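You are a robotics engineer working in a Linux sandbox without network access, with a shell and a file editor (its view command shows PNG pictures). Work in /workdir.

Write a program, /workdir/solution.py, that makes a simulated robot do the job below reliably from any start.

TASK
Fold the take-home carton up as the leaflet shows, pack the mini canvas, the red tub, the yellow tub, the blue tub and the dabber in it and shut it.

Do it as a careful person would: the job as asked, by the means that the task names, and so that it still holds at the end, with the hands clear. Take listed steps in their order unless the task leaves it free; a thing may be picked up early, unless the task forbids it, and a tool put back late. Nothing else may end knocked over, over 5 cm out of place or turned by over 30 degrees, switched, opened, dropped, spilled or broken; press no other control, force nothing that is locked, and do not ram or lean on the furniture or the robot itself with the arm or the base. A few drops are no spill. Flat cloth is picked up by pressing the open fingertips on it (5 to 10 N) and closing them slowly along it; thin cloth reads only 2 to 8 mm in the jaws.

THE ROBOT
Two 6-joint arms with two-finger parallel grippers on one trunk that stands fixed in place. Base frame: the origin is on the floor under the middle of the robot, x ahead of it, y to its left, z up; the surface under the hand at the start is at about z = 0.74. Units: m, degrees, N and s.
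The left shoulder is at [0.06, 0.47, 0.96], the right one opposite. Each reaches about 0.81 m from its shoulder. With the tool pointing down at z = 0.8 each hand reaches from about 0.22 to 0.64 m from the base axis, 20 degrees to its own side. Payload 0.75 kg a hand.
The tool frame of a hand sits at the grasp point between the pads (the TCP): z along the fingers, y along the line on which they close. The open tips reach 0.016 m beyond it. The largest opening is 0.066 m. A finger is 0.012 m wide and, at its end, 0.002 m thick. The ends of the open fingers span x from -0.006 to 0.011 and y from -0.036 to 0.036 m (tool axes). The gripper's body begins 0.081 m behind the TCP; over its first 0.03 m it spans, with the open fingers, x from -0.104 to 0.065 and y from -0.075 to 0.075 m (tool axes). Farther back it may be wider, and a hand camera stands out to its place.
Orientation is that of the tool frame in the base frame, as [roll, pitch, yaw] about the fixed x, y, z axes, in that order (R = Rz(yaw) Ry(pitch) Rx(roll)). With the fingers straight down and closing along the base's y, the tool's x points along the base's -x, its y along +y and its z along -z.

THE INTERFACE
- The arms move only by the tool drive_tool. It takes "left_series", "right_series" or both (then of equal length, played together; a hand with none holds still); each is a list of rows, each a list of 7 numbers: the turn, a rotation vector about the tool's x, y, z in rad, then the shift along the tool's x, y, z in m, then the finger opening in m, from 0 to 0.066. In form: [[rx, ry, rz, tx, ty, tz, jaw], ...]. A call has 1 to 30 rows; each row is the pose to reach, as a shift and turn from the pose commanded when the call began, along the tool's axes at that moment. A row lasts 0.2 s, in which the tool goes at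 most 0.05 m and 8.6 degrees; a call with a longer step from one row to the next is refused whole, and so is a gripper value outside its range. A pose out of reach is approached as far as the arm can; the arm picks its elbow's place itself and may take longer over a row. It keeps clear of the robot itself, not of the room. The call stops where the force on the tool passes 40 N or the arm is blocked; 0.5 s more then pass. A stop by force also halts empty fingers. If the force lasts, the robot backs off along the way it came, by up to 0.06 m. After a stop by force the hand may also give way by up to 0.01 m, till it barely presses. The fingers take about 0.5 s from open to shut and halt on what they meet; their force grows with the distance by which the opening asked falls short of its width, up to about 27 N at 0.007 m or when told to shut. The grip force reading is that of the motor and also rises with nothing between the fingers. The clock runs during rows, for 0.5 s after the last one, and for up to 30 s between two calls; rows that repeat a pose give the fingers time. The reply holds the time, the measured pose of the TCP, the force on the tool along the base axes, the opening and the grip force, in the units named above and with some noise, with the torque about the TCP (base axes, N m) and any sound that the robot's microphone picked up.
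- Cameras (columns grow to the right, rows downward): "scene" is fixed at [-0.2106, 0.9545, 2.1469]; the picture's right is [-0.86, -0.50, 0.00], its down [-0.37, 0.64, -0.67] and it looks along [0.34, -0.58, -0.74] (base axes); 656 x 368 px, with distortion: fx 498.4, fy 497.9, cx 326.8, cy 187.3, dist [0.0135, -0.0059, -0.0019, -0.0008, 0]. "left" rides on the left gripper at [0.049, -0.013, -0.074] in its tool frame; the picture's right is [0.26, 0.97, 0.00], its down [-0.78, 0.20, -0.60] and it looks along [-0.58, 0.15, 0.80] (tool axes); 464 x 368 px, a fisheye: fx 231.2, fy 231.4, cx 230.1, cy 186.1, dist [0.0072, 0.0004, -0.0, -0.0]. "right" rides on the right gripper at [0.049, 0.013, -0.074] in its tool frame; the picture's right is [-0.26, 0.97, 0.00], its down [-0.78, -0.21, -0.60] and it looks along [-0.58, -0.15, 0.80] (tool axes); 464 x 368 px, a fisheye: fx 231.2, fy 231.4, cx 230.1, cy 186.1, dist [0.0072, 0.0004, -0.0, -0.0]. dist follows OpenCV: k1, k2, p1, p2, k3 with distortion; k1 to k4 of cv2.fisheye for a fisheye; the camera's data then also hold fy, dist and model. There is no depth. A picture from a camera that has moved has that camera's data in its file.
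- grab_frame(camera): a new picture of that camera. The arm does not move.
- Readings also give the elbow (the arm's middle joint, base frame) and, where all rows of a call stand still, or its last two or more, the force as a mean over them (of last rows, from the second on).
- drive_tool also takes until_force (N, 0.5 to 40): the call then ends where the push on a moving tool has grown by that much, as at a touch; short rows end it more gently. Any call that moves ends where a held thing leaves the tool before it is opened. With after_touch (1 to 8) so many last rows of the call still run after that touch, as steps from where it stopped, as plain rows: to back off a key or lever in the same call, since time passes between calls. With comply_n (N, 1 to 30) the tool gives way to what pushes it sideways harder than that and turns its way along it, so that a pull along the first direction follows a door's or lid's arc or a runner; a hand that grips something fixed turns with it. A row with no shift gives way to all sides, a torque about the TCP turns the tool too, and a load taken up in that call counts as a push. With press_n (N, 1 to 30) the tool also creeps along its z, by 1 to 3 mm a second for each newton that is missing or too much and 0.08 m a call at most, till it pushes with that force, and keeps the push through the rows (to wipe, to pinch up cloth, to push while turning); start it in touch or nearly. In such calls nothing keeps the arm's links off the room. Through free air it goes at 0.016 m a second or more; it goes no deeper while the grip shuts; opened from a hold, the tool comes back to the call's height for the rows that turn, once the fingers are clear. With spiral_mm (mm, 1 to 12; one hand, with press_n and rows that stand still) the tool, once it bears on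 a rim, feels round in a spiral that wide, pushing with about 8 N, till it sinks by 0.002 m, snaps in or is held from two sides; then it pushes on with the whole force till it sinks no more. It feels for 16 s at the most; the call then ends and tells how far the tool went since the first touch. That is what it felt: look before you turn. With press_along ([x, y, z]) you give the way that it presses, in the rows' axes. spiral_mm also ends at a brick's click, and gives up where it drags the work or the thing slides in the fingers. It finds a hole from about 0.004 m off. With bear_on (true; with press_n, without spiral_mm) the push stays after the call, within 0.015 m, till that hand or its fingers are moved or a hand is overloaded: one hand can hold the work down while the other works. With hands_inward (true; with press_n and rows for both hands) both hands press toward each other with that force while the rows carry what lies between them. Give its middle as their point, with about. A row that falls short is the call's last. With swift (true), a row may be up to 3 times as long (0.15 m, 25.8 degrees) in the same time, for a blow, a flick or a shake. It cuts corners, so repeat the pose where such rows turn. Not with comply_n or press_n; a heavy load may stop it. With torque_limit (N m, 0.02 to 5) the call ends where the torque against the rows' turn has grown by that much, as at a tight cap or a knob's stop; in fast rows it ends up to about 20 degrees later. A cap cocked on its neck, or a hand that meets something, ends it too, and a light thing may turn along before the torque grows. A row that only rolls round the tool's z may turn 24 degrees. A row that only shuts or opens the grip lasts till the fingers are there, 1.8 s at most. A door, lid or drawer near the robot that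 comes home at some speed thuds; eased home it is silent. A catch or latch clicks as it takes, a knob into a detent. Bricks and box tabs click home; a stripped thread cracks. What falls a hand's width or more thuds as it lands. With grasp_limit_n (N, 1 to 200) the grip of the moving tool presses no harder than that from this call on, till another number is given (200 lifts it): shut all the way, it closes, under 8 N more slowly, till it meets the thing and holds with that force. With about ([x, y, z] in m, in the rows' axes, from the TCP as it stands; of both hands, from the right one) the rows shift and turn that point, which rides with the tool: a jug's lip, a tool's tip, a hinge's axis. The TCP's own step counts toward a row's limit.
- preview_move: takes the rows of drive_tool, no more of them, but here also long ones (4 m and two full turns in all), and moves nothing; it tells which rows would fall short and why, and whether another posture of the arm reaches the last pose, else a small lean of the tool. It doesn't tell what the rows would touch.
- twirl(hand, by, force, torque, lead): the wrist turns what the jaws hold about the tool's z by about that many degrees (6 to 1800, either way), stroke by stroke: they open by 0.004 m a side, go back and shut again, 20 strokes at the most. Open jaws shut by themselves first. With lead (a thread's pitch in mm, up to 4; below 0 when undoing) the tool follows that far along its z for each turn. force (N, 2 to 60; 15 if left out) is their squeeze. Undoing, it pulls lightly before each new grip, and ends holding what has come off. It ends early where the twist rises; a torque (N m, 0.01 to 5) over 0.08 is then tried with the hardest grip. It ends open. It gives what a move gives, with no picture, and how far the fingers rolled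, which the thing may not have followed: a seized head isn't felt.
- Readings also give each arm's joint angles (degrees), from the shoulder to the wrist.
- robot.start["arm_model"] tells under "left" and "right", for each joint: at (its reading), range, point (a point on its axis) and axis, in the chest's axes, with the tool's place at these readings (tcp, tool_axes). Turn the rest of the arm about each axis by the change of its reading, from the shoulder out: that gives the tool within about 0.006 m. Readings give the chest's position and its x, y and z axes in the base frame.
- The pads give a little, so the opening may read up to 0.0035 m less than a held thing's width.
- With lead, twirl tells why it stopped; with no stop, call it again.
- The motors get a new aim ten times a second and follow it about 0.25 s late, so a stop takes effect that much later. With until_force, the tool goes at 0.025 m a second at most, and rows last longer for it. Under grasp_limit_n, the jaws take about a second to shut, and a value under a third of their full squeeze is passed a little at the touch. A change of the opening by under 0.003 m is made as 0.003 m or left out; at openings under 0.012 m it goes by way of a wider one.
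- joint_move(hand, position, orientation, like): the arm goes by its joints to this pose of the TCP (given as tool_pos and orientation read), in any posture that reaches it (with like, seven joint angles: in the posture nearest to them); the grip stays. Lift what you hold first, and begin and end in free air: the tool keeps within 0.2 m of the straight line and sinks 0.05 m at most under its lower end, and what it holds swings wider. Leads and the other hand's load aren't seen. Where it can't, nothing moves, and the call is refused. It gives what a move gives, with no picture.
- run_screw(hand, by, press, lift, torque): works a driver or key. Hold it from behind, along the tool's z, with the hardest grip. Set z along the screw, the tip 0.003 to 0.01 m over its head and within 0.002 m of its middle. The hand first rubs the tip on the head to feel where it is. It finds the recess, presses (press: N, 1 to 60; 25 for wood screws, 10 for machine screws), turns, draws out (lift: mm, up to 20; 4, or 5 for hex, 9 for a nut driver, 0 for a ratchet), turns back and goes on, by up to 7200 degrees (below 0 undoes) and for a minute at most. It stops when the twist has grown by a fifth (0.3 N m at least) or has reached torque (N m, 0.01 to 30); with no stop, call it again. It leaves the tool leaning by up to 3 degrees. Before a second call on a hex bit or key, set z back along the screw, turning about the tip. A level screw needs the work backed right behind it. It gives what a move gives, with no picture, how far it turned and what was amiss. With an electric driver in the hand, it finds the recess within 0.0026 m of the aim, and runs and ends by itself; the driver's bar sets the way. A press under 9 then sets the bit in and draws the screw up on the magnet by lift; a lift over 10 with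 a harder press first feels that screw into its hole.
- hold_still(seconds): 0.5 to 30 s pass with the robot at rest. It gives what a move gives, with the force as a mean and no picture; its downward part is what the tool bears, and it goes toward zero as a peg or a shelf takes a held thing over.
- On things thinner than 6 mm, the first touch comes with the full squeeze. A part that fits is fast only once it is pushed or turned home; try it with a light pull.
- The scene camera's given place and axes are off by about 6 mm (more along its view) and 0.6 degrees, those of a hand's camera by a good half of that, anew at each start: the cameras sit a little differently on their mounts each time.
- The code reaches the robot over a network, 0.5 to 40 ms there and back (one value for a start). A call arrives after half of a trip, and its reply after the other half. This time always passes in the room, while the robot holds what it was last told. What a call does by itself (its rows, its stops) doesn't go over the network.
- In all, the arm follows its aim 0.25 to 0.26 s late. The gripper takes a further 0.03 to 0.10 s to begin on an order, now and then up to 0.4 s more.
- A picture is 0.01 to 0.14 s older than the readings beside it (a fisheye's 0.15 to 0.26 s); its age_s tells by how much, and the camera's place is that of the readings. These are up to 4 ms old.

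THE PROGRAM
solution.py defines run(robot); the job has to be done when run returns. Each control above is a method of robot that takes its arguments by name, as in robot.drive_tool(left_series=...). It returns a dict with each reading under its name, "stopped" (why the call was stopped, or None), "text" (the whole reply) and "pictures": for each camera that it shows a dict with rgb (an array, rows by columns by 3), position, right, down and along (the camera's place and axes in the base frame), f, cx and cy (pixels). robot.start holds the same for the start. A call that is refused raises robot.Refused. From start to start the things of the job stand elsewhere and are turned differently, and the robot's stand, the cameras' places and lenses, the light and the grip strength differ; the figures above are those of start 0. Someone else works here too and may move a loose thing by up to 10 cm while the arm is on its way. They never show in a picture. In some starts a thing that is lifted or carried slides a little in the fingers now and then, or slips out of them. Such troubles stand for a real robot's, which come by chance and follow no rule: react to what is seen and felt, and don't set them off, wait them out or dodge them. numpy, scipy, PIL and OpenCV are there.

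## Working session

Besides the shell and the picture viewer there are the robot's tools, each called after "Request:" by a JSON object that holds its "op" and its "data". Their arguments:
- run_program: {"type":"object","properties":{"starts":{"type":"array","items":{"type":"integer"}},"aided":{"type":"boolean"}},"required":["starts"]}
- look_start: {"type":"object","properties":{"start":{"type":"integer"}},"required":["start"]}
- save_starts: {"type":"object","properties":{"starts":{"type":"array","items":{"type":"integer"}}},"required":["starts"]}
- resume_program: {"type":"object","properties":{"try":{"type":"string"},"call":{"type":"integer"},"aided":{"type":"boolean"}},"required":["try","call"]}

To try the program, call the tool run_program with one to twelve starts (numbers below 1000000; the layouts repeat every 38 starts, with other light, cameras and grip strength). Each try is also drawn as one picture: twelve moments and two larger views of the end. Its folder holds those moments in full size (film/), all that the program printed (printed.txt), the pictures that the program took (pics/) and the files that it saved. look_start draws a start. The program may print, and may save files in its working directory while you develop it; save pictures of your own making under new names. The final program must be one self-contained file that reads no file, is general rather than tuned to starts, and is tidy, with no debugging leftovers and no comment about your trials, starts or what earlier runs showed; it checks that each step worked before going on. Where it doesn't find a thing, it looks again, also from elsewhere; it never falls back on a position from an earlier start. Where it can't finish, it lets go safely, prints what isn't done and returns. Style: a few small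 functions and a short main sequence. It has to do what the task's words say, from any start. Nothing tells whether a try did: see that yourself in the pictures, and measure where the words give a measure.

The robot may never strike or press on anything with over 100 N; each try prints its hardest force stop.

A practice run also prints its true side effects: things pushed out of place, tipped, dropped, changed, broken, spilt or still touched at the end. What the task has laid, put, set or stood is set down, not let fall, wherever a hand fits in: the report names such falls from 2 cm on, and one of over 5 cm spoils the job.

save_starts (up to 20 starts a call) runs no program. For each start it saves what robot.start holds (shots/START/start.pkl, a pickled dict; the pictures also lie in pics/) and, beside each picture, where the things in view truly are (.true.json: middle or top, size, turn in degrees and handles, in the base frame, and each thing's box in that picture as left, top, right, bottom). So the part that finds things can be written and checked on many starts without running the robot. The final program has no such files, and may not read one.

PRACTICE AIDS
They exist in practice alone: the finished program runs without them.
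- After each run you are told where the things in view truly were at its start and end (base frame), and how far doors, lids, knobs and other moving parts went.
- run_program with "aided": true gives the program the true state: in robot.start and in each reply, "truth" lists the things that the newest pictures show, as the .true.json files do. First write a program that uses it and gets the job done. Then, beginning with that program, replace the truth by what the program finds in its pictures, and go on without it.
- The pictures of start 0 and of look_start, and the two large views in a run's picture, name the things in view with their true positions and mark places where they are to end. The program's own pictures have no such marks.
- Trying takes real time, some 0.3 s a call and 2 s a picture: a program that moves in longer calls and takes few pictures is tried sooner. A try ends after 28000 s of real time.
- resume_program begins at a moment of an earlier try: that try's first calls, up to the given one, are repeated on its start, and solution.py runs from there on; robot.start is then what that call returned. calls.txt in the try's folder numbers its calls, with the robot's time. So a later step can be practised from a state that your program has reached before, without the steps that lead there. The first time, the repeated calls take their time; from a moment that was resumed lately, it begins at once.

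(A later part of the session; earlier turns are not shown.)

```bash
cd /workdir && ls && ls dev sim && wc -l dev/{geo1,cam0,model0,kin0,track0,rig2,lab1,act8,h2}.py && cat b.sh r.sh f.sh
```

```text
__pycache__
b.sh
dev
f.sh
pics
r.sh
runs
scratch
shots
sim
solution.py
start0
dev:
act1.py
act2.py
act3.py
act4.py
act5.py
act6.py
act7.py
act8.py
cam0.py
core0.py
e1.py
e2.py
e3.py
e4.py
e5.py
e6.py
e7.py
e8.py
e9.py
f1.py
f2.py
f3.py
f4.py
f5.py
f6.py
f7.py
f8.py
g1.py
g2.py
g3.py
g4.py
g5.py
g6.py
geo1.py
h1.py
h2.py
i0.py
i1.py
i2.py
i3.py
kin0.py
lab0.py
lab1.py
model0.py
p1.py
p2.py
p3.py
p4.py
rig1.py
rig2.py
track0.py

sim:
batch.py
go.py
sim.py
states.py
   20 dev/geo1.py
   32 dev/cam0.py
   50 dev/model0.py
   25 dev/kin0.py
  141 dev/track0.py
  147 dev/rig2.py
   92 dev/lab1.py
  378 dev/act8.py
   36 dev/h2.py
  921 total
#!/bin/bash
cd /workdir/dev; cat geo1.py cam0.py model0.py kin0.py track0.py rig2.py lab1.py "$@" > ../solution.py; echo 'OPT={}' >> ../solution.py; python3 -m py_compile ../solution.py
#!/bin/bash
# r.sh try call files...
T=$1; N=$2; shift 2; /workdir/b.sh "$@"
python3 - <<PY
import pickle,glob
S=pickle.load(open(sorted(glob.glob('/workdir/runs/$T*'))[-1]+'/states.pkl','rb'))
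open('/workdir/solution.py','a').write('\nRESUME=($N,%r)\n'%S[$N])
PY
#!/bin/bash
grep -v -e '^ see' -e '^  *[lr]:' -e '^ *$' -e ' lay t' -e 'back t' "$@" | cut -c1-165
```

```bash
cd /workdir && cat dev/act8.py
```

```text
BULK = np.array([(0, y, -92, 23) for y in (-56, -28, 0, 28, 56)] + [(-76, 0, -120, 33), (-35, 0, -120, 33), (42, -10, -88, 24), (42, 10, -88, 24), (0, 0, -160, 36), (0, 0, -200, 40)]) / 1000
CREASE_MOMENT = 170.
PARK = {h: pose(aim(-Z, Y), [0.33, 0.33 * k, 0.93]) for h, k in (('left', 1), ('right', -1))}
STILL = np.zeros(3)
SPAN = dict(side=48.5, front=48.2, top=6.8, inner=44.6, back=48., lid=183.2, wing=40.6, flap=38.7)

def other(h): return HANDS[h == 'left']
def raised(T, mm): return pose(T[:3, :3], T[:3, 3] + Z * mm / 1000)
def rest_after(angle): return 0.6 * (angle - 14)
def moment(angle, rest=0.): return CREASE_MOMENT * np.clip((angle - rest) / (14 + max(rest, 0) / 1.5), 0, 1)
def way(angle): return np.exp(1j * np.radians(angle))

def reach_of(rig, name):
    """The length in mm and the slope of the line from a crease to the free edge that it carries."""
    angles = rig.belief.angles(); chain = ['front', 'top', 'inner']
    chain = chain[chain.index(name):] if name in chain else [name]
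    end = sum(SPAN[n.rstrip('LR')] * np.exp(1j * np.radians(a)) for n, a in zip(chain, np.cumsum([angles[n] for n in chain])))
    return abs(end), np.angle(end, deg=True)

def comfort(h, T):
    """How many degrees the arm has left to its nearest limit at this pose."""
    q = solve(h, T)[0]
    return min(70 - q[1], (q[2] - 25) / 2, q[4] - 12, 126 - q[4], (175 - abs(q[3])) / 2, (175 - abs(q[5])) / 2)

def balls(h, T):
    """Spheres (centre, radius) that cover a gripper and its forearm."""
    elbow, wrist = chain(h, solve(h, T)[0])[1][2:4]
    return np.vstack([apply(T, BULK[:, :3]), np.linspace(elbow, wrist, 6)[:-1]]), np.r_[BULK[:, 3], [0.04] * 5]

def room(h, T, panels=(), beside=()):
    """The least distance in mm from an arm to the table, the robot's stand, the carton and the other arm."""
    c, r = balls(h, T); gaps = [c[:, 2] - TABLE_Z, np.hypot(np.clip(c[:, 0] - 0.175, 0, 1), np.clip(c[:, 2] - 0.825, 0, 1))]
    for F, (m, k) in zip(panels, itertools.cycle(HULLS)):
        p = apply(inv(F), c); gaps.append(np.hypot(np.clip((p[:, :2] @ m.T - k).max(1), 0, None), p[:, 2]))
    gaps += [(np.linalg.norm(c[:, None] - c2, axis=2) - r2).min(1) - 0.015 for c2, r2 in beside]
    return 1000 * (np.min(gaps, 0) - r).min()

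class Stance:
    """A hand astride a crease. Places are in mm: x outward from the crease, y along it, z up from the parent panel."""
    yaw = 0.
    def __init__(s, rig, hand, name, along, lean, tilt, side):
        s.rig, s.hand, s.name, s.along, s.lean, s.tilt, s.side = rig, hand, name, along, lean, tilt, side
    def locate(s, panels=None):
        parent, point, axis, _ = PANELS[s.name]; out = np.cross(Z, axis)
        F = (s.rig.belief.frames() if panels is None else panels)[NAMES.index(parent)]
        s.frame = F @ pose(np.column_stack([out, np.cross(Z, out), Z]), point + abs(axis) * s.along / 1000 + Z * CARD / 2)
        return s
    def axes(s, tilt=0.): return rot(Z, -np.clip(s.lean, -s.yaw, s.yaw)) @ rot(Y, -s.tilt - tilt) @ rot(X, s.lean) @ aim(-Z, s.side * X)
    def row(s, finger, x, z, gap, tilt=0., push=STILL, y=0., jaw=None):
        """Puts the inner (-1) or outer (1) fingertip at a place; tilt leans the wrist inward."""
        R = s.axes(tilt); corner = TIP + [-0.0049 * np.clip(R[2, 0] * 12, -1, 1), finger * s.side * gap / 2000, 0]
        return s.frame @ pose(R, np.array([x, y, z]) / 1000 - R @ corner), max(0, gap if jaw is None else jaw) / 1000, s.frame[:3, :3] @ push
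    def bulge(s, finger, toward, depth, tilt=0.):
        """How far the finger's last stretch stands out from its tip in a direction."""
        R = s.axes(tilt); foot = 3.7 - 4.9 * np.clip(R[2, 0] * 12, -1, 1)
        hull = [(x - foot, finger * s.side * y, -d) for d in (0, depth) for x in (-1.2 - .346 * d, 8.6 + .209 * d) for y in (.092 * d, 2.2 + .406 * d)]
        return (hull @ R.T @ toward).max()
    def look(s, tag=''):
        s.rig.see(s.hand, tag); s.locate(); return reach_of(s.rig, s.name)[1]
    def approach(s, row, height=40):
        s.rig.travel({s.hand: raised(row[0], height)}, {s.hand: row[1]})
    def enter(s, row):
        s.rig.drive({s.hand: [row]}); s.rig.settle({s.hand: row[0]}, 0.002, 1)

def some(rows, n=6): return [rows[k][0] for k in np.unique(np.linspace(0, len(rows) - 1, n).round().astype(int))]

def choose(rig, name, path, hand, alongs, tilts=(0,), leans=(-30, -18, -8, 8, 18, 30), beside=(), cost=0.12, later=None):
    """The stance in which this path leaves the arm the most play; earlier tilts and places are preferred."""
    panels = rig.belief.frames(); best = -np.inf, None; beside = [balls(other(hand), T) for T in beside]
    hurdles = [rig.belief.carton() @ F for F in fold({**rig.belief.angles(), **(later or {})}).values()]
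    for along, tilt, lean, side in itertools.product(alongs, tilts, leans, (1, -1)):
        stance = Stance(rig, hand, name, along, lean, tilt, side).locate(panels); poses = some(path(stance))
        price = cost * abs(lean) + min(2, 20 * cost) * tilts.index(tilt) + abs(along - alongs[0]) / 20 + abs(solve(hand, poses[0])[0] - rig.arm[hand].q).max() / 100
        score = min(15, *(comfort(hand, T) for T in poses)) - price
        if score > best[0]: score = min(score, *(room(hand, T, hurdles, beside) / 2 - price for T in poses))
        if score > best[0]: best = score, stance
    best[1].score = best[0]
    st = best[1]; print(f' stance {name} {st.hand} along {st.along} lean {st.lean} tilt {st.tilt} side {st.side} score {best[0]:.1f}') #dev
    return best[1]

def rim(length, angle):
    """The outer corner of a flap's free edge."""
    return np.array([length * cosd(angle) + 1.4 * sind(angle), length * sind(angle) - 1.4 - 1.4 * cosd(angle)])

def pair(rig, name, path, hand, alongs, hold, hold_tilts=(0, 15, -15, 30, -30, 42, -42), later=None, **ranges):
    """Stances for the working hand and for the one that holds the carton down; hold is a crease, places along it and a distance inside it."""
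    inside = hold[2] if callable(hold[2]) else lambda st: hold[2]
    spot = lambda st: [st.row(1, -inside(st), 0, 0)]
    holding = lambda beside: choose(rig, hold[0], spot, other(hand), hold[1], hold_tilts, (-42, -30, -15, 0, 15, 30, 42), beside, 0.03, later)
    worker = choose(rig, name, path, hand, alongs, beside=[spot(holding(()))[0][0]], **ranges); holder = holding(some(path(worker)))
    if OPT.get('score'): raise Scored(worker.score, holder.score) #dev
    return worker, Holder(holder, inside(holder))
class Scored(Exception): pass #dev

def bear(rig, rows, reading):
    """Presses the way that these rows push till each arm's force reading is about that."""
    force = {h: max(2, np.linalg.norm(rig.arm[h].push)) for h in rows}
    for _ in range(4):
        more = {h: np.clip(0.6 * (reading - np.linalg.norm(rig.arm[h].force)), -3, min(7, 22 - force[h])) for h in rows}
        if max(map(abs, more.values())) < 1.5: break
        force = {h: force[h] + more[h] for h in rows}
        rig.drive({h: [(*row[:2], force[h] * unit(row[2]))] for h, row in rows.items()})
    print('  bears', *[f'{force[h]:.1f} reads {rig.arm[h].force.round(0)}' for h in rows]) #dev
    return force

class Holder:
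    """One hand's fingertips, pressing the carton down on the table."""
    def __init__(s, stance, inside):
        s.stance, s.rig, s.hand, s.inside = stance, stance.rig, stance.hand, inside
        s.stance.approach(s.row(), 70); s.stance.look('hold')
        s.rig.drive({s.hand: [s.row(35), s.row(8), s.row(0, 4)]}, grasp_limit_n=200)
        s.force = bear(s.rig, {s.hand: s.row(0, 1)}, 27)[s.hand]
    def row(s, height=0., force=0., push=STILL): return s.stance.row(1, -s.inside, height, 0)[:2] + (-force * Z - 0.55 * push * [1, 1, 0],)
    def lift(s): s.rig.drive({s.hand: [s.row(0, 2), s.row(10), s.row(70)]})
    def work(s, rows, every=99, tag='', **options):
        """Drives the other hand under load, a few rows at a time, and braces the carton against it."""
        hand = other(s.hand); arm = s.rig.arm[hand]
        every = min(every, OPT.get('every', 99)) #dev
        for k in range(0, len(rows), every):
            if k and np.linalg.norm(arm.force) < 22: arm.catch_up(0.7, 3)
            s.rig.drive({hand: rows[k:k + every], s.hand: [s.row(0, s.force, r[2]) for r in rows[k:k + every]]}, **options)
            if OPT.get('log'): s.rig.snap(hand); s.rig.state(tag, hand, s.hand) #dev
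        arm.trim[:] = 0

def steps(start, end, size): return np.linspace(start, end, int(abs(end - start) / size) + 2)

def moved(move, row, push=STILL): return move @ row[0], row[1], move[:3, :3] @ row[2] + push

def slide(rig, target):
    """Puts a fingertip into each of the flat blank's two notches and takes it over the table between them."""
    def row(st, across, height, squeeze=0., press=0.):
        return st.row(0, np.interp(across, [104, 121], [55, 63]), height, 0, y=-st.end * (across - 121), push=np.array([0, st.end * squeeze, -press]))
    move = target @ inv(rig.belief.carton()); st, beside = {}, ()
    for hand, end in (('left', 1), ('right', -1)):
        path = lambda s: [moved(m, s.row(0, 60, 0, 0)) for m in (np.eye(4), move)]
        st[hand] = choose(rig, 'back', path, hand, [121 * end], (0, -12 * end, -24 * end, -34 * end), (-30, -15, 0, 15, 30), beside, 0.08)
        st[hand].end, beside = end, some(path(st[hand]))
    if OPT.get('score'): raise Scored(*[s.score for s in st.values()]) #dev
    rig.travel({h: row(s, 121, 50)[0] for h, s in st.items()}, dict.fromkeys(HANDS, 0))
    for s in st.values(): s.look('slide')
    move = target @ inv(rig.belief.carton())
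    rig.drive({h: [row(s, 121, 10)] for h, s in st.items()}, grasp_limit_n=200); rig.settle({h: row(s, 121, 10)[0] for h, s in st.items()}, 0.003, 1)
    rig.drive({h: [row(s, 121, -2.8, 0, 1), row(s, 112, -2.8, 1, 2), row(s, 104, -2.8, 2, 2)] for h, s in st.items()})
    drag = {h: unit((move @ rig.wanted(h) - rig.wanted(h))[:3, 3]) for h in st}
    rig.drive({h: [moved(move, row(s, 104, -2.8, 2, 2), drag[h])] for h, s in st.items()}, step=0.012, turn=2.5)
    if SIM: rig.snap('left'); rig.state('moved', 'left'); rig.state('moved', 'right') #dev
    rig.drive({h: [moved(move, row(s, *at)) for at in ((108, -1), (116, 4), (116, 50))] for h, s in st.items()})
    st['left'].look('slid')
    rig.state(f'slid to {target[:2, 3]}', 'left') #dev

def grip_row(st, radius, angle, gap=0., clear=0.):
    p = (radius + clear) * way(angle); return st.row(0, p.real, p.imag - 1.4, gap, angle - 90)

def carry(rig, target):
    """Takes the carton by a standing wall and draws it over the table."""
    def path(st):
        angle = rig.belief.angles()[st.name]; move = target @ inv(rig.belief.carton()); held = grip_row(st, 26, angle)
        lifted = lambda m: moved(pose(np.eye(3), 0.003 * Z) @ m, held)
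        return [grip_row(st, 26, angle, 30)], [held] * 2, [lifted(np.eye(4)), lifted(move), moved(move, held)], [moved(move, grip_row(st, 26, angle, 30, c)) for c in (0, 50)]
    walls = [n for n in ('sideL', 'sideR') if rig.belief.angles()[n] > 55]
    st = max((choose(rig, n, lambda s: sum(path(s), []), h, [along], cost=0.05) for n in walls for h, along in (('right', 20), ('left', 45))), key=lambda s: s.score)
    if OPT.get('score'): raise Scored(st.score) #dev
    st.approach(path(st)[0][0]); st.look('carry'); first, grip, over, off = path(st); st.enter(first[0])
    rig.drive({st.hand: grip}, grasp_limit_n=16); rig.drive({st.hand: over}, step=0.015, turn=3); rig.drive({st.hand: off}); st.look('carried')
    rig.state(f'carried to {target[:2, 3]}', st.hand) #dev

def swung(rig, name, row, angle, share=1., held=None):
    """A row carried round a crease that lies on the table; the hand turns about its fingertip by a share of the angle."""
    C = rig.belief.carton(); point, axis = apply(C, PANELS[name][1]), C[:3, :3] @ PANELS[name][2]; held = apply(row[0], TIP) if held is None else held
    turn, part = rot(axis, angle), rot(axis, angle * share)
    return pose(part @ row[0][:3, :3], point + turn @ (held - point) + part @ (row[0][:3, 3] - held)), row[1], turn @ row[2]

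def scoop_row(st, length, start, angle, inward=0., down=0., back=0., lift=0.):
    """The outer finger's pad against a flap's cut edge, the tip a little below it."""
    overlap = max(min(13, rim(length, max(0, start))[1] + 2.8), np.interp(angle, [42, 72], [0, 13])); x, z = rim(length, max(0, angle))
    return st.row(1, x + back + overlap * np.tan(np.radians(max(-12, angle - 90))), z - overlap + lift, 62, push=np.array([-inward, 0, -down]))

def tip_up(rig, name, edge, hand, alongs, hold, top=36, share=.5, force=5.):
    """Holds a flap flat and lifts the blank's opposite edge by friction, which starts that flap's crease."""
    length, start = reach_of(rig, edge); arm = rig.arm[hand]
    def arc(st, angles, push):
        row = scoop_row(st, length, start, start, push)
        return [swung(rig, name, row, -a, share, apply(row[0], TIP + [0, st.side * 0.031, 0])) for a in angles]
    st, holder = pair(rig, edge, lambda s: arc(s, (0, top / 2, top), 0), hand, alongs, hold, tilts=(-7,), leans=(-16, -8, 0, 8, 16), cost=0.8)
    at = lambda *a, **k: scoop_row(st, length, start, start, *a, **k)
    st.approach(at(back=5, lift=5)); start = st.look('tip')
    st.enter(at(back=6, lift=5)); start = st.look('low'); st.enter(at(back=5, lift=4))
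    holder.work([at(0, 1, 4), at(0, 2, -1), at(force + 1, 2), at(force + 1, 2)]); push = force + 1
    msg = f'TIP {name} lean {st.lean} F{force} sh{share} g{arm.grip}' #dev
    for angles in np.array_split(np.r_[0, .5, 1, 2, np.arange(4, top + 1, 4)], 3):
        push += np.clip(0.8 * (force - arm.grip), -2, 2.5); holder.work(arc(st, angles, push))
        rig.snap(hand); msg += f" [{angles[-1]:.0f}: {rig.truth[name]['now']} g{arm.grip}]" #dev
        if arm.grip < 1: break
    else: holder.work(arc(st, np.linspace(top - 6, 8, 4), .7 * push))
    holder.work([(raised(rig.wanted(hand), 3 if k else 0) + pose(np.zeros((3, 3)), st.frame[:3, 0] * 0.012) - np.diag([0, 0, 0, 1]), arm.jaw, STILL) for k in (0, 1)])
    holder.lift(); rig.drive({hand: [at(back=8, lift=45)]}); st.look('tipped')
    print(msg, '->', rig.truth[name]['now'], rig.truth['carton']['centre'], rig.truth['carton']['yaw']) #dev

def rock(rig, name, handle, hand, alongs, hold, top=38, share=1.):
    """Holds a panel flat and tips the rest of the carton up by a standing flap, which starts that panel's crease."""
    def path(st):
        angle = rig.belief.angles()[handle]; held = grip_row(st, 24, angle)
        arc = lambda *angles: [swung(rig, name, held, -a, share) for a in angles]
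        return [grip_row(st, 24, angle, 30)], [held] * 2, arc(*np.linspace(5, top, 6), top * .7, top * .35), arc(4, 0) + [grip_row(st, 24, angle, 30), grip_row(st, 24, angle, 30, 50)]
    st, holder = pair(rig, handle, lambda s: sum(path(s), []), hand, alongs, hold, leans=(-30, -18, -8, 8, 18, 30), hold_tilts=(0, -15, 15))
    st.approach(path(st)[0][0]); st.look('rock'); first, grip, up, down = path(st); st.enter(first[0])
    holder.work(grip, grasp_limit_n=12, tag='grip'); holder.work(up, 99, 'rock'); holder.lift()
    rig.drive({st.hand: down}); st.look('rocked')
    rig.state('rocked', st.hand) #dev

def scoop(rig, name, hand, alongs, hold):
    """Gets under a started flap's edge and stands it up."""
    length, start = reach_of(rig, name); arm = rig.arm[hand]
    st, holder = pair(rig, name, lambda s: [scoop_row(s, length, 0, a) for a in (0, 45, 100)], hand, alongs, hold, tilts=(-7,), leans=(-25, -16, -8, 0, 8, 16, 25), cost=0.3)
    at = lambda *a, **k: scoop_row(st, length, start, *a, **k)
    st.approach(at(start, back=5, lift=5)); start = st.look('scoop')
    for attempt in range(3):
        if start > 38: break
        push = np.interp(start, [2, 20], [8.5, 5]); down = 1.5 * (start < 12)
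        st.enter(at(start, back=6, lift=4))
        holder.work([at(start, 0, down, 4), at(start, 0, down, -1), at(start, push, down), at(start, push, down)])
        g0 = arm.grip #dev
        holder.work([at(start + a, push) for a in (2, 5, 9, 13, 17, 22)]); g1 = arm.grip
        if arm.grip > 0.8:
            holder.work([at(a, np.interp(a, [22, 45, 70], [push, .7 * push, 3.5])) for a in steps(start + 28, 100, 7)], 6)
            holder.work([st.row(1, 12, length, 62), st.row(1, 25, length + 14, 62), st.row(1, length + 8, length + 10, 62)])
        else: holder.work([at(start + 30, 0, 0, 4), at(start + 20, 0, 0, 14, 3)])
        before, start = start, st.look('scooped')
        t = rig.truth['carton']; print(f'SCOOP {st.name} lean {st.lean} F{push:.0f} g{g0} {g1} {before:.1f} -> {start:.1f}', t['centre'][:2], t['yaw']) #dev
    holder.lift()

def lay_path(st, length, start, top):
    """The back of the shut fingers bears on a flap's edge and presses it right over."""
    def at(angle, load=1., back=0., lift=0.):
        tilt = np.clip((angle - 80) / 2, max(st.tilt, -12), 18); face = max(angle, 112 + tilt); overlap = np.interp(angle, [90, 130], [17, 9])
        p = (length - 1.4j) * way(angle) - overlap * way(face) + 2.2 * sind(face)
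        force = load * moment(angle, start) / length / cosd(face - angle) * np.interp(angle, [125, 135], [1, 1.25])
        return st.row(-1, p.real + back, p.imag - 1.4 + lift, 0, tilt - st.tilt, force * np.array([-sind(face), 0, cosd(face)]))
    return [at(start, 0, 9, 22), at(start, 0, 8)], [at(a) for a in steps(start, top, 11)] + [at(top)], [at(130, .4), at(95, 0), at(85, 0, 6, 35)]

def lay(rig, name, hand, alongs, top, hold):
    """Folds a raised flap right over, so that it springs back to about upright; a side takes both hands for the last of it."""
    length, start = reach_of(rig, name); both = name.startswith('side')
    st, holder = pair(rig, name, lambda s: lay_path(s, length, 50, top)[1], hand, alongs, hold, tilts=(-10, 0))
    st.approach(lay_path(st, length, start, top)[0][0], 5); first, over, back = lay_path(st, length, st.look('lay'), top); st.enter(first[1])
    holder.work(over, 4, 'lay')
    if both:
        st.look('over'); holder.stance.locate(); slant = np.array([-.3, 0, -1]); on = lambda z: holder.stance.row(1, -38, z, 0, push=slant)
        rig.state('over', hand) #dev
        holder.work([lay_path(st, length, start, a)[1][-1] for a in (148, 155)])
        down = {hand: st.row(-1, -36, 14, 0, 18 - st.tilt, slant)}
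        bear(rig, down, 32); rig.snap(hand); rig.state('one', hand) #dev
        rig.drive({holder.hand: [holder.row(0, 2), holder.row(15), holder.row(38), on(38), on(24)]})
        down[holder.hand] = on(12)
        for reading in (27, 33):
            bear(rig, down, reading); rig.snap(hand); rig.state('two', hand) #dev
        rig.drive({holder.hand: [on(14), on(45), holder.row(45), holder.row(8), holder.row(0, holder.force)], hand: [(*down[hand][:2], 7 * down[hand][2])] * 5})
    holder.work(back); st.look('laid')
    rig.state('laid', st.hand) #dev
    holder.lift()

def ear_path(st, end, wall, start, height=21):
    """The inner finger walks an ear round its crease, then the jaws press it flat on the side wall."""
    up, out, on = np.array([cosd(wall), 0, sind(wall)]), np.array([sind(wall), 0, -cosd(wall)]), end * Y
    def at(angle, load=1., gap=None, lift=0.):
        radius = np.interp(angle, [0, 70, 130], [47, 39, 37]); face = cosd(angle) * out + sind(angle) * on
        p = (height + lift) * up + radius * (cosd(angle) * on - sind(angle) * out) + face * (1.4 + st.bulge(-1, -face, 44 - height))
        force = -load * 0.3 * moment(angle, start) / radius * (face if angle < 95 else on * 1.3)
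        return st.row(-1, p[0], p[2] - 1.4, gap or np.clip(4 - p @ out + np.interp(angle, [70, 110], [15, 0]), 12, 66), push=force, y=p[1])
    p = height * up - 5 * out; shut = st.row(-1, p[0], p[2] - 1.4, 7, y=-31 * end, jaw=0)
    around = [at(a) for a in np.linspace(start, 135, int((135 - start) / 13) + 2)]
    return [at(start - 14, 0)] + around, [shut, shut], [at(135, .7), at(110, .3), at(80, 0), at(75, 0, lift=40)]

def fold_ear(rig, name, hand):
    side = 'side' + name[-1]; along = 93.3 * (1 if name[0] == 'b' else -1); end = np.sign(along) * (1 if name[-1] == 'R' else -1)
    path = lambda s: ear_path(s, end, rig.belief.angles()[side], rig.belief.angles()[name])
    prop = lambda s: 1.4 + s.bulge(1, X, 46 / cosd(s.lean)) - 47 * cosd(84)
    st, holder = pair(rig, side, lambda s: sum(path(s)[:2], []), hand, [along], (side, [-k * along for k in (.6, .4, .8)], prop), (0, -15, 12), tilts=(-15, -8, 0), leans=(-42, -30, -18, -8, 8, 18, 30, 42))
    st.approach(path(st)[0][0]); st.look('ear'); around, pinch, back = path(st); st.enter(around[0])
    holder.work(around[1:], 6, name); holder.work(pinch, tag='pinch', grasp_limit_n=14)
    holder.work(back, tag='back'); st.look('eared')
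    rig.state('eared', st.hand) #dev
    holder.lift()

def lip_point(name, wall, lip, short, off=0.):
    """A place short of the inner wall's or the lid's end, as outward + i upward from the wall's foot."""
    top, length = (SPAN['top'], SPAN['inner']) if name == 'front' else (0, SPAN['lid'])
    return SPAN[name] * way(wall) + top * way(wall + lip / 2) + (length - short - 1j * off) * way(wall + lip)

def front_angles(rig):
    angles = rig.belief.angles(); return angles['front'], angles['top'] + angles['inner']


def lip_row(st, wall, lip, overlap, tilt, gap, inward, down, back=0.):
    """The inner fingertip on the outside of the inner wall; the outer one by gap behind the front wall, or beside it."""
    face = 112 + tilt; edge = lip_point(st.name, wall, lip, 0, 1.4)
    p = edge - min(overlap, (edge.imag - 2) / sind(face)) * way(max(wall + lip, face)) + back
    gap = 0 if gap < 0 else np.clip(gap + (1.4 + (p * way(-wall)).imag) / sind(wall - tilt), 0, 64)
    return st.row(-1, p.real, p.imag - 1.4, gap, tilt, np.array([-inward, 0, -down]))

#        wall, lip, overlap, tilt, gap, inward, down
ROLL = [(30, 12, 16, -38, -1, 0, 0), (44, 26, 16, -38, -1, 1, 0), (54, 42, 16, -42, -1, 1.5, 0), (60, 60, 16, -48, -1, 2, 1), (62, 72, 15, -50, 8, 2, 1),
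        (72, 64, 14, -52, 0, 3, 1), (82, 56, 13, -54, 0, 3, 1), (89, 52, 12, -54, 0, 4, 1), (90, 65, 11, -46, 0, 4, 2), (90, 80, 10, -36, 0, 4, 3), (90, 95, 10, -26, 0, 4, 4),
        (90, 110, 10, -16, 0, 4, 4), (90, 125, 10, -8, 0, 4, 4), (90, 138, 9, -4, 0, 4, 3), (90, 146, 7, -2, 0, 3, 2)]
def roll_path(st, wall, lip):
    """The inner finger turns the lip over, the outer one stands the wall up, and the inner one rolls the lip down inside and hooks its edge."""
    rows = [(wall, lip, 16, -38, -1, 0, 0, back) for back in (10, 0)] + [r for r in ROLL if r[0] + r[1] > min(wall + lip + 10, 125)]
    hook = [st.row(-1, -34, 7, 36, push=-2 * Z), st.row(-1, -33, 0, 35, push=-3 * Z)]
    shut = lambda z, push, gap=9.6, jaw=0: st.row(-1, -8.2, z, gap, push=np.array(push), jaw=jaw)
    return [lip_row(st, *r) for r in rows] + hook, shut, [st.row(-1, -18, 25, 30), st.row(-1, -18, 75, 30)]

def roll_front(rig, hand):
    arm = rig.arm[hand]; path = lambda s: roll_path(s, *front_angles(rig))
    st, holder = pair(rig, 'front', lambda s: path(s)[0], hand, [0], ('front', [0, -20, 20, -40, 40], 150), leans=(-18, -8, 0, 8))
    st.approach(path(st)[0][0]); st.look('front')
    over, shut, back = path(st); st.enter(over[0])
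    holder.work(over[1:], 2, 'over')
    holder.work([st.row(-1, -22, 1, 23.5, jaw=0), shut(1.5, (0, 0, 0)), shut(1.5, (0, 0, 0))], tag='pinch', grasp_limit_n=OPT.get('G', 24))
    holder.work([shut(0, (0, 0, -4), jaw=9.)] * 2, tag='ease')
    holder.work([shut(2, (0, 0, 0), jaw=12), shut(14, (0, 0, 0), jaw=12), shut(14, (0, 0, 0))], tag='regrip', grasp_limit_n=8)
    holder.work([shut(8, (0, 0, -8)), shut(4, (0, 0, -12))], tag='press')
    holder.work(back, tag='back'); st.look('rolled')
    rig.state('rolled', st.hand) #dev
    holder.lift()

def lift_lid(rig, top=62):
    """Takes the near wing and lifts the lid by it, so that it stays off the table."""
    def path(st):
        angle = rig.belief.angles()['wingL']; held = grip_row(st, 22, angle)
        arc = lambda *angles: [swung(rig, 'back', held, a, .6) for a in angles]
        return [grip_row(st, 22, angle, 30)], [held] * 2, arc(*np.linspace(5, top, 9), top * .7, top * .4), [swung(rig, 'back', grip_row(st, 22, angle, 30, c), top * .4, .6) for c in (0, 0, 50)]
    st, holder = pair(rig, 'wingL', lambda s: sum(path(s), []), 'left', [250], ('sideL', [-30, -10], 91), later=dict(back=90, lid=45), leans=(-30, -18, 18, 30))
    st.approach(path(st)[0][0]); st.look('lid'); first, grip, up, off = path(st); st.enter(first[0])
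    holder.work(grip, grasp_limit_n=10, tag='grip'); holder.work(up, 99, 'lid'); holder.work(off); st.look('lifted')
    rig.state('lifted', st.hand) #dev
    return holder

RAISE = [(30, 20, 22, -45, -1, .5, 0), (50, 40, 22, -45, -1, .5, 0), (55, 35, 90, -48, -1, .5, 0), (60, 26, 150, -50, -1, 1, 0), (62, 0, 197, -50, -1, 2, 0), (76, 0, 197, -50, -1, 3, 0), (90, 0, 197, -50, -1, 4, 0)]
SHUT = [(57, 20, 138, -68, -1, .5, 0), (72, 28, 138, -60, -1, 1, 0), (84, 34, 138, -50, -1, 1.5, .5), (90, 42, 138, -45, -1, 1.5, 1.2), (90, 52, 138, -45, -1, 1.5, 1.6), (90, 62, 136, -42, -1, 1.2, 2.2), (90, 70, 135, -40, -1, 1, 2.6), (90, 76, 135, -38, -1, .8, 2.8)]
def back_path(st, wall, lid):
    return [lip_row(st, *r) for r in [(wall, lid, 22, -45, -1, 0, 0, back) for back in (14, 0)] + [r for r in RAISE if r[0] + r[1] > min(wall + lid + 10, 85)]]

def raise_back(rig, holder):
    angles = lambda: [rig.belief.angles()[n] for n in ('back', 'lid')]
    st = choose(rig, 'back', lambda s: back_path(s, *angles()), 'left', [0], leans=(-30, -18, -8, 0, 8, 18, 30), beside=[holder.row()[0]], later=dict(back=90, lid=90))
    rig.travel({st.hand: raised(back_path(st, *angles())[0][0], 50)}, {st.hand: 0}); st.look('back'); rows = back_path(st, *angles()); st.enter(rows[0])
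    holder.work(rows[1:], 3, 'raise'); holder.work([rows[-3], st.row(-1, 130, 70, 0, -50), st.row(-1, 210, 200, 0, -30)]); st.look('raised')
    rig.state('raised', st.hand) #dev
    holder.lift()

def shut(rig):
    angles = lambda: [rig.belief.angles()[n] for n in ('back', 'lid')]
    stop = lambda s, x=1.4, z=38, push=0: s.row(1, x, z, 0, -45, push * -X)
    def path(s):
        wall, lid = angles()
        return [lip_row(s, *r) for r in [(wall, lid, 138, -68, -1, 0, 0, back) for back in (22, 0)] + [r for r in SHUT if r[0] + r[1] > wall + lid + 8]]
    front = choose(rig, 'front', lambda s: [stop(s), s.row(1, -25, 52, 0, -30)], 'right', [0], leans=(-18, -8, 0, 8, 18))
    st = choose(rig, 'back', path, 'left', [0], leans=(-30, -18, -8, 0, 8, 18, 30), later=dict(back=90, lid=90))
    front.approach(stop(front, 8)); front.look('stop'); front.enter(stop(front, 5)); front.enter(stop(front))
    rig.travel({st.hand: st.row(-1, 210, 200, 0, -30)[0]}, {st.hand: 0}); rig.drive({st.hand: [st.row(-1, 170, 110, 0, -60)]})
    st.look('back'); rows = path(st); st.enter(rows[0])
    for k in range(1, len(rows), 2):
        rig.drive({st.hand: rows[k:k + 2], front.hand: [stop(front, push=1)] * len(rows[k:k + 2])}); rig.arm[st.hand].catch_up(.4, 1)
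        rig.see('right', 'shut'); rig.state('shut', 'left', 'right') #dev
    mark(rig, 'over') #dev
    last = lip_row(st, 90, 86, 135, -38, -1, .5, 4)
    for a, b in (([stop(front, 8), stop(front, 6, 68)], rows[-1]), ([stop(front, -5, 68), stop(front, -17, 66, 2)], rows[-1]), ([stop(front, -17, 64, 2)], last), ([stop(front, 10, 70)], last)):
        rig.drive({front.hand: a, st.hand: [b] * len(a)})
        rig.see('right', 'tuck'); rig.state('tuck', 'right', 'left') #dev
    last = lip_row(st, 90, 90, 135, -38, -1, .5, 4)
    for a in ([front.row(1, 10, 100, 0, -35), front.row(1, -22, 95, 0, -30)], [front.row(1, -22, 49, 0, -30, -3 * Z)], [front.row(1, -22, 48, 0, -30, -9 * Z)]):
        rig.drive({front.hand: a, st.hand: [last] * len(a)})
        rig.snap('right'); rig.state('press', 'right', 'left') #dev
    mark(rig, 'pressed') #dev
    rig.drive({st.hand: [st.row(-1, -48, 60, 0, -38), st.row(-1, 60, 120, 0, -38)]})
    rig.snap('left'); rig.state('left off', 'left') #dev
    rig.drive({front.hand: [front.row(1, -22, 58, 0, -30), front.row(1, 30, 110, 0, -30)]})
    rig.snap('right'); rig.state('right off', 'right') #dev
```

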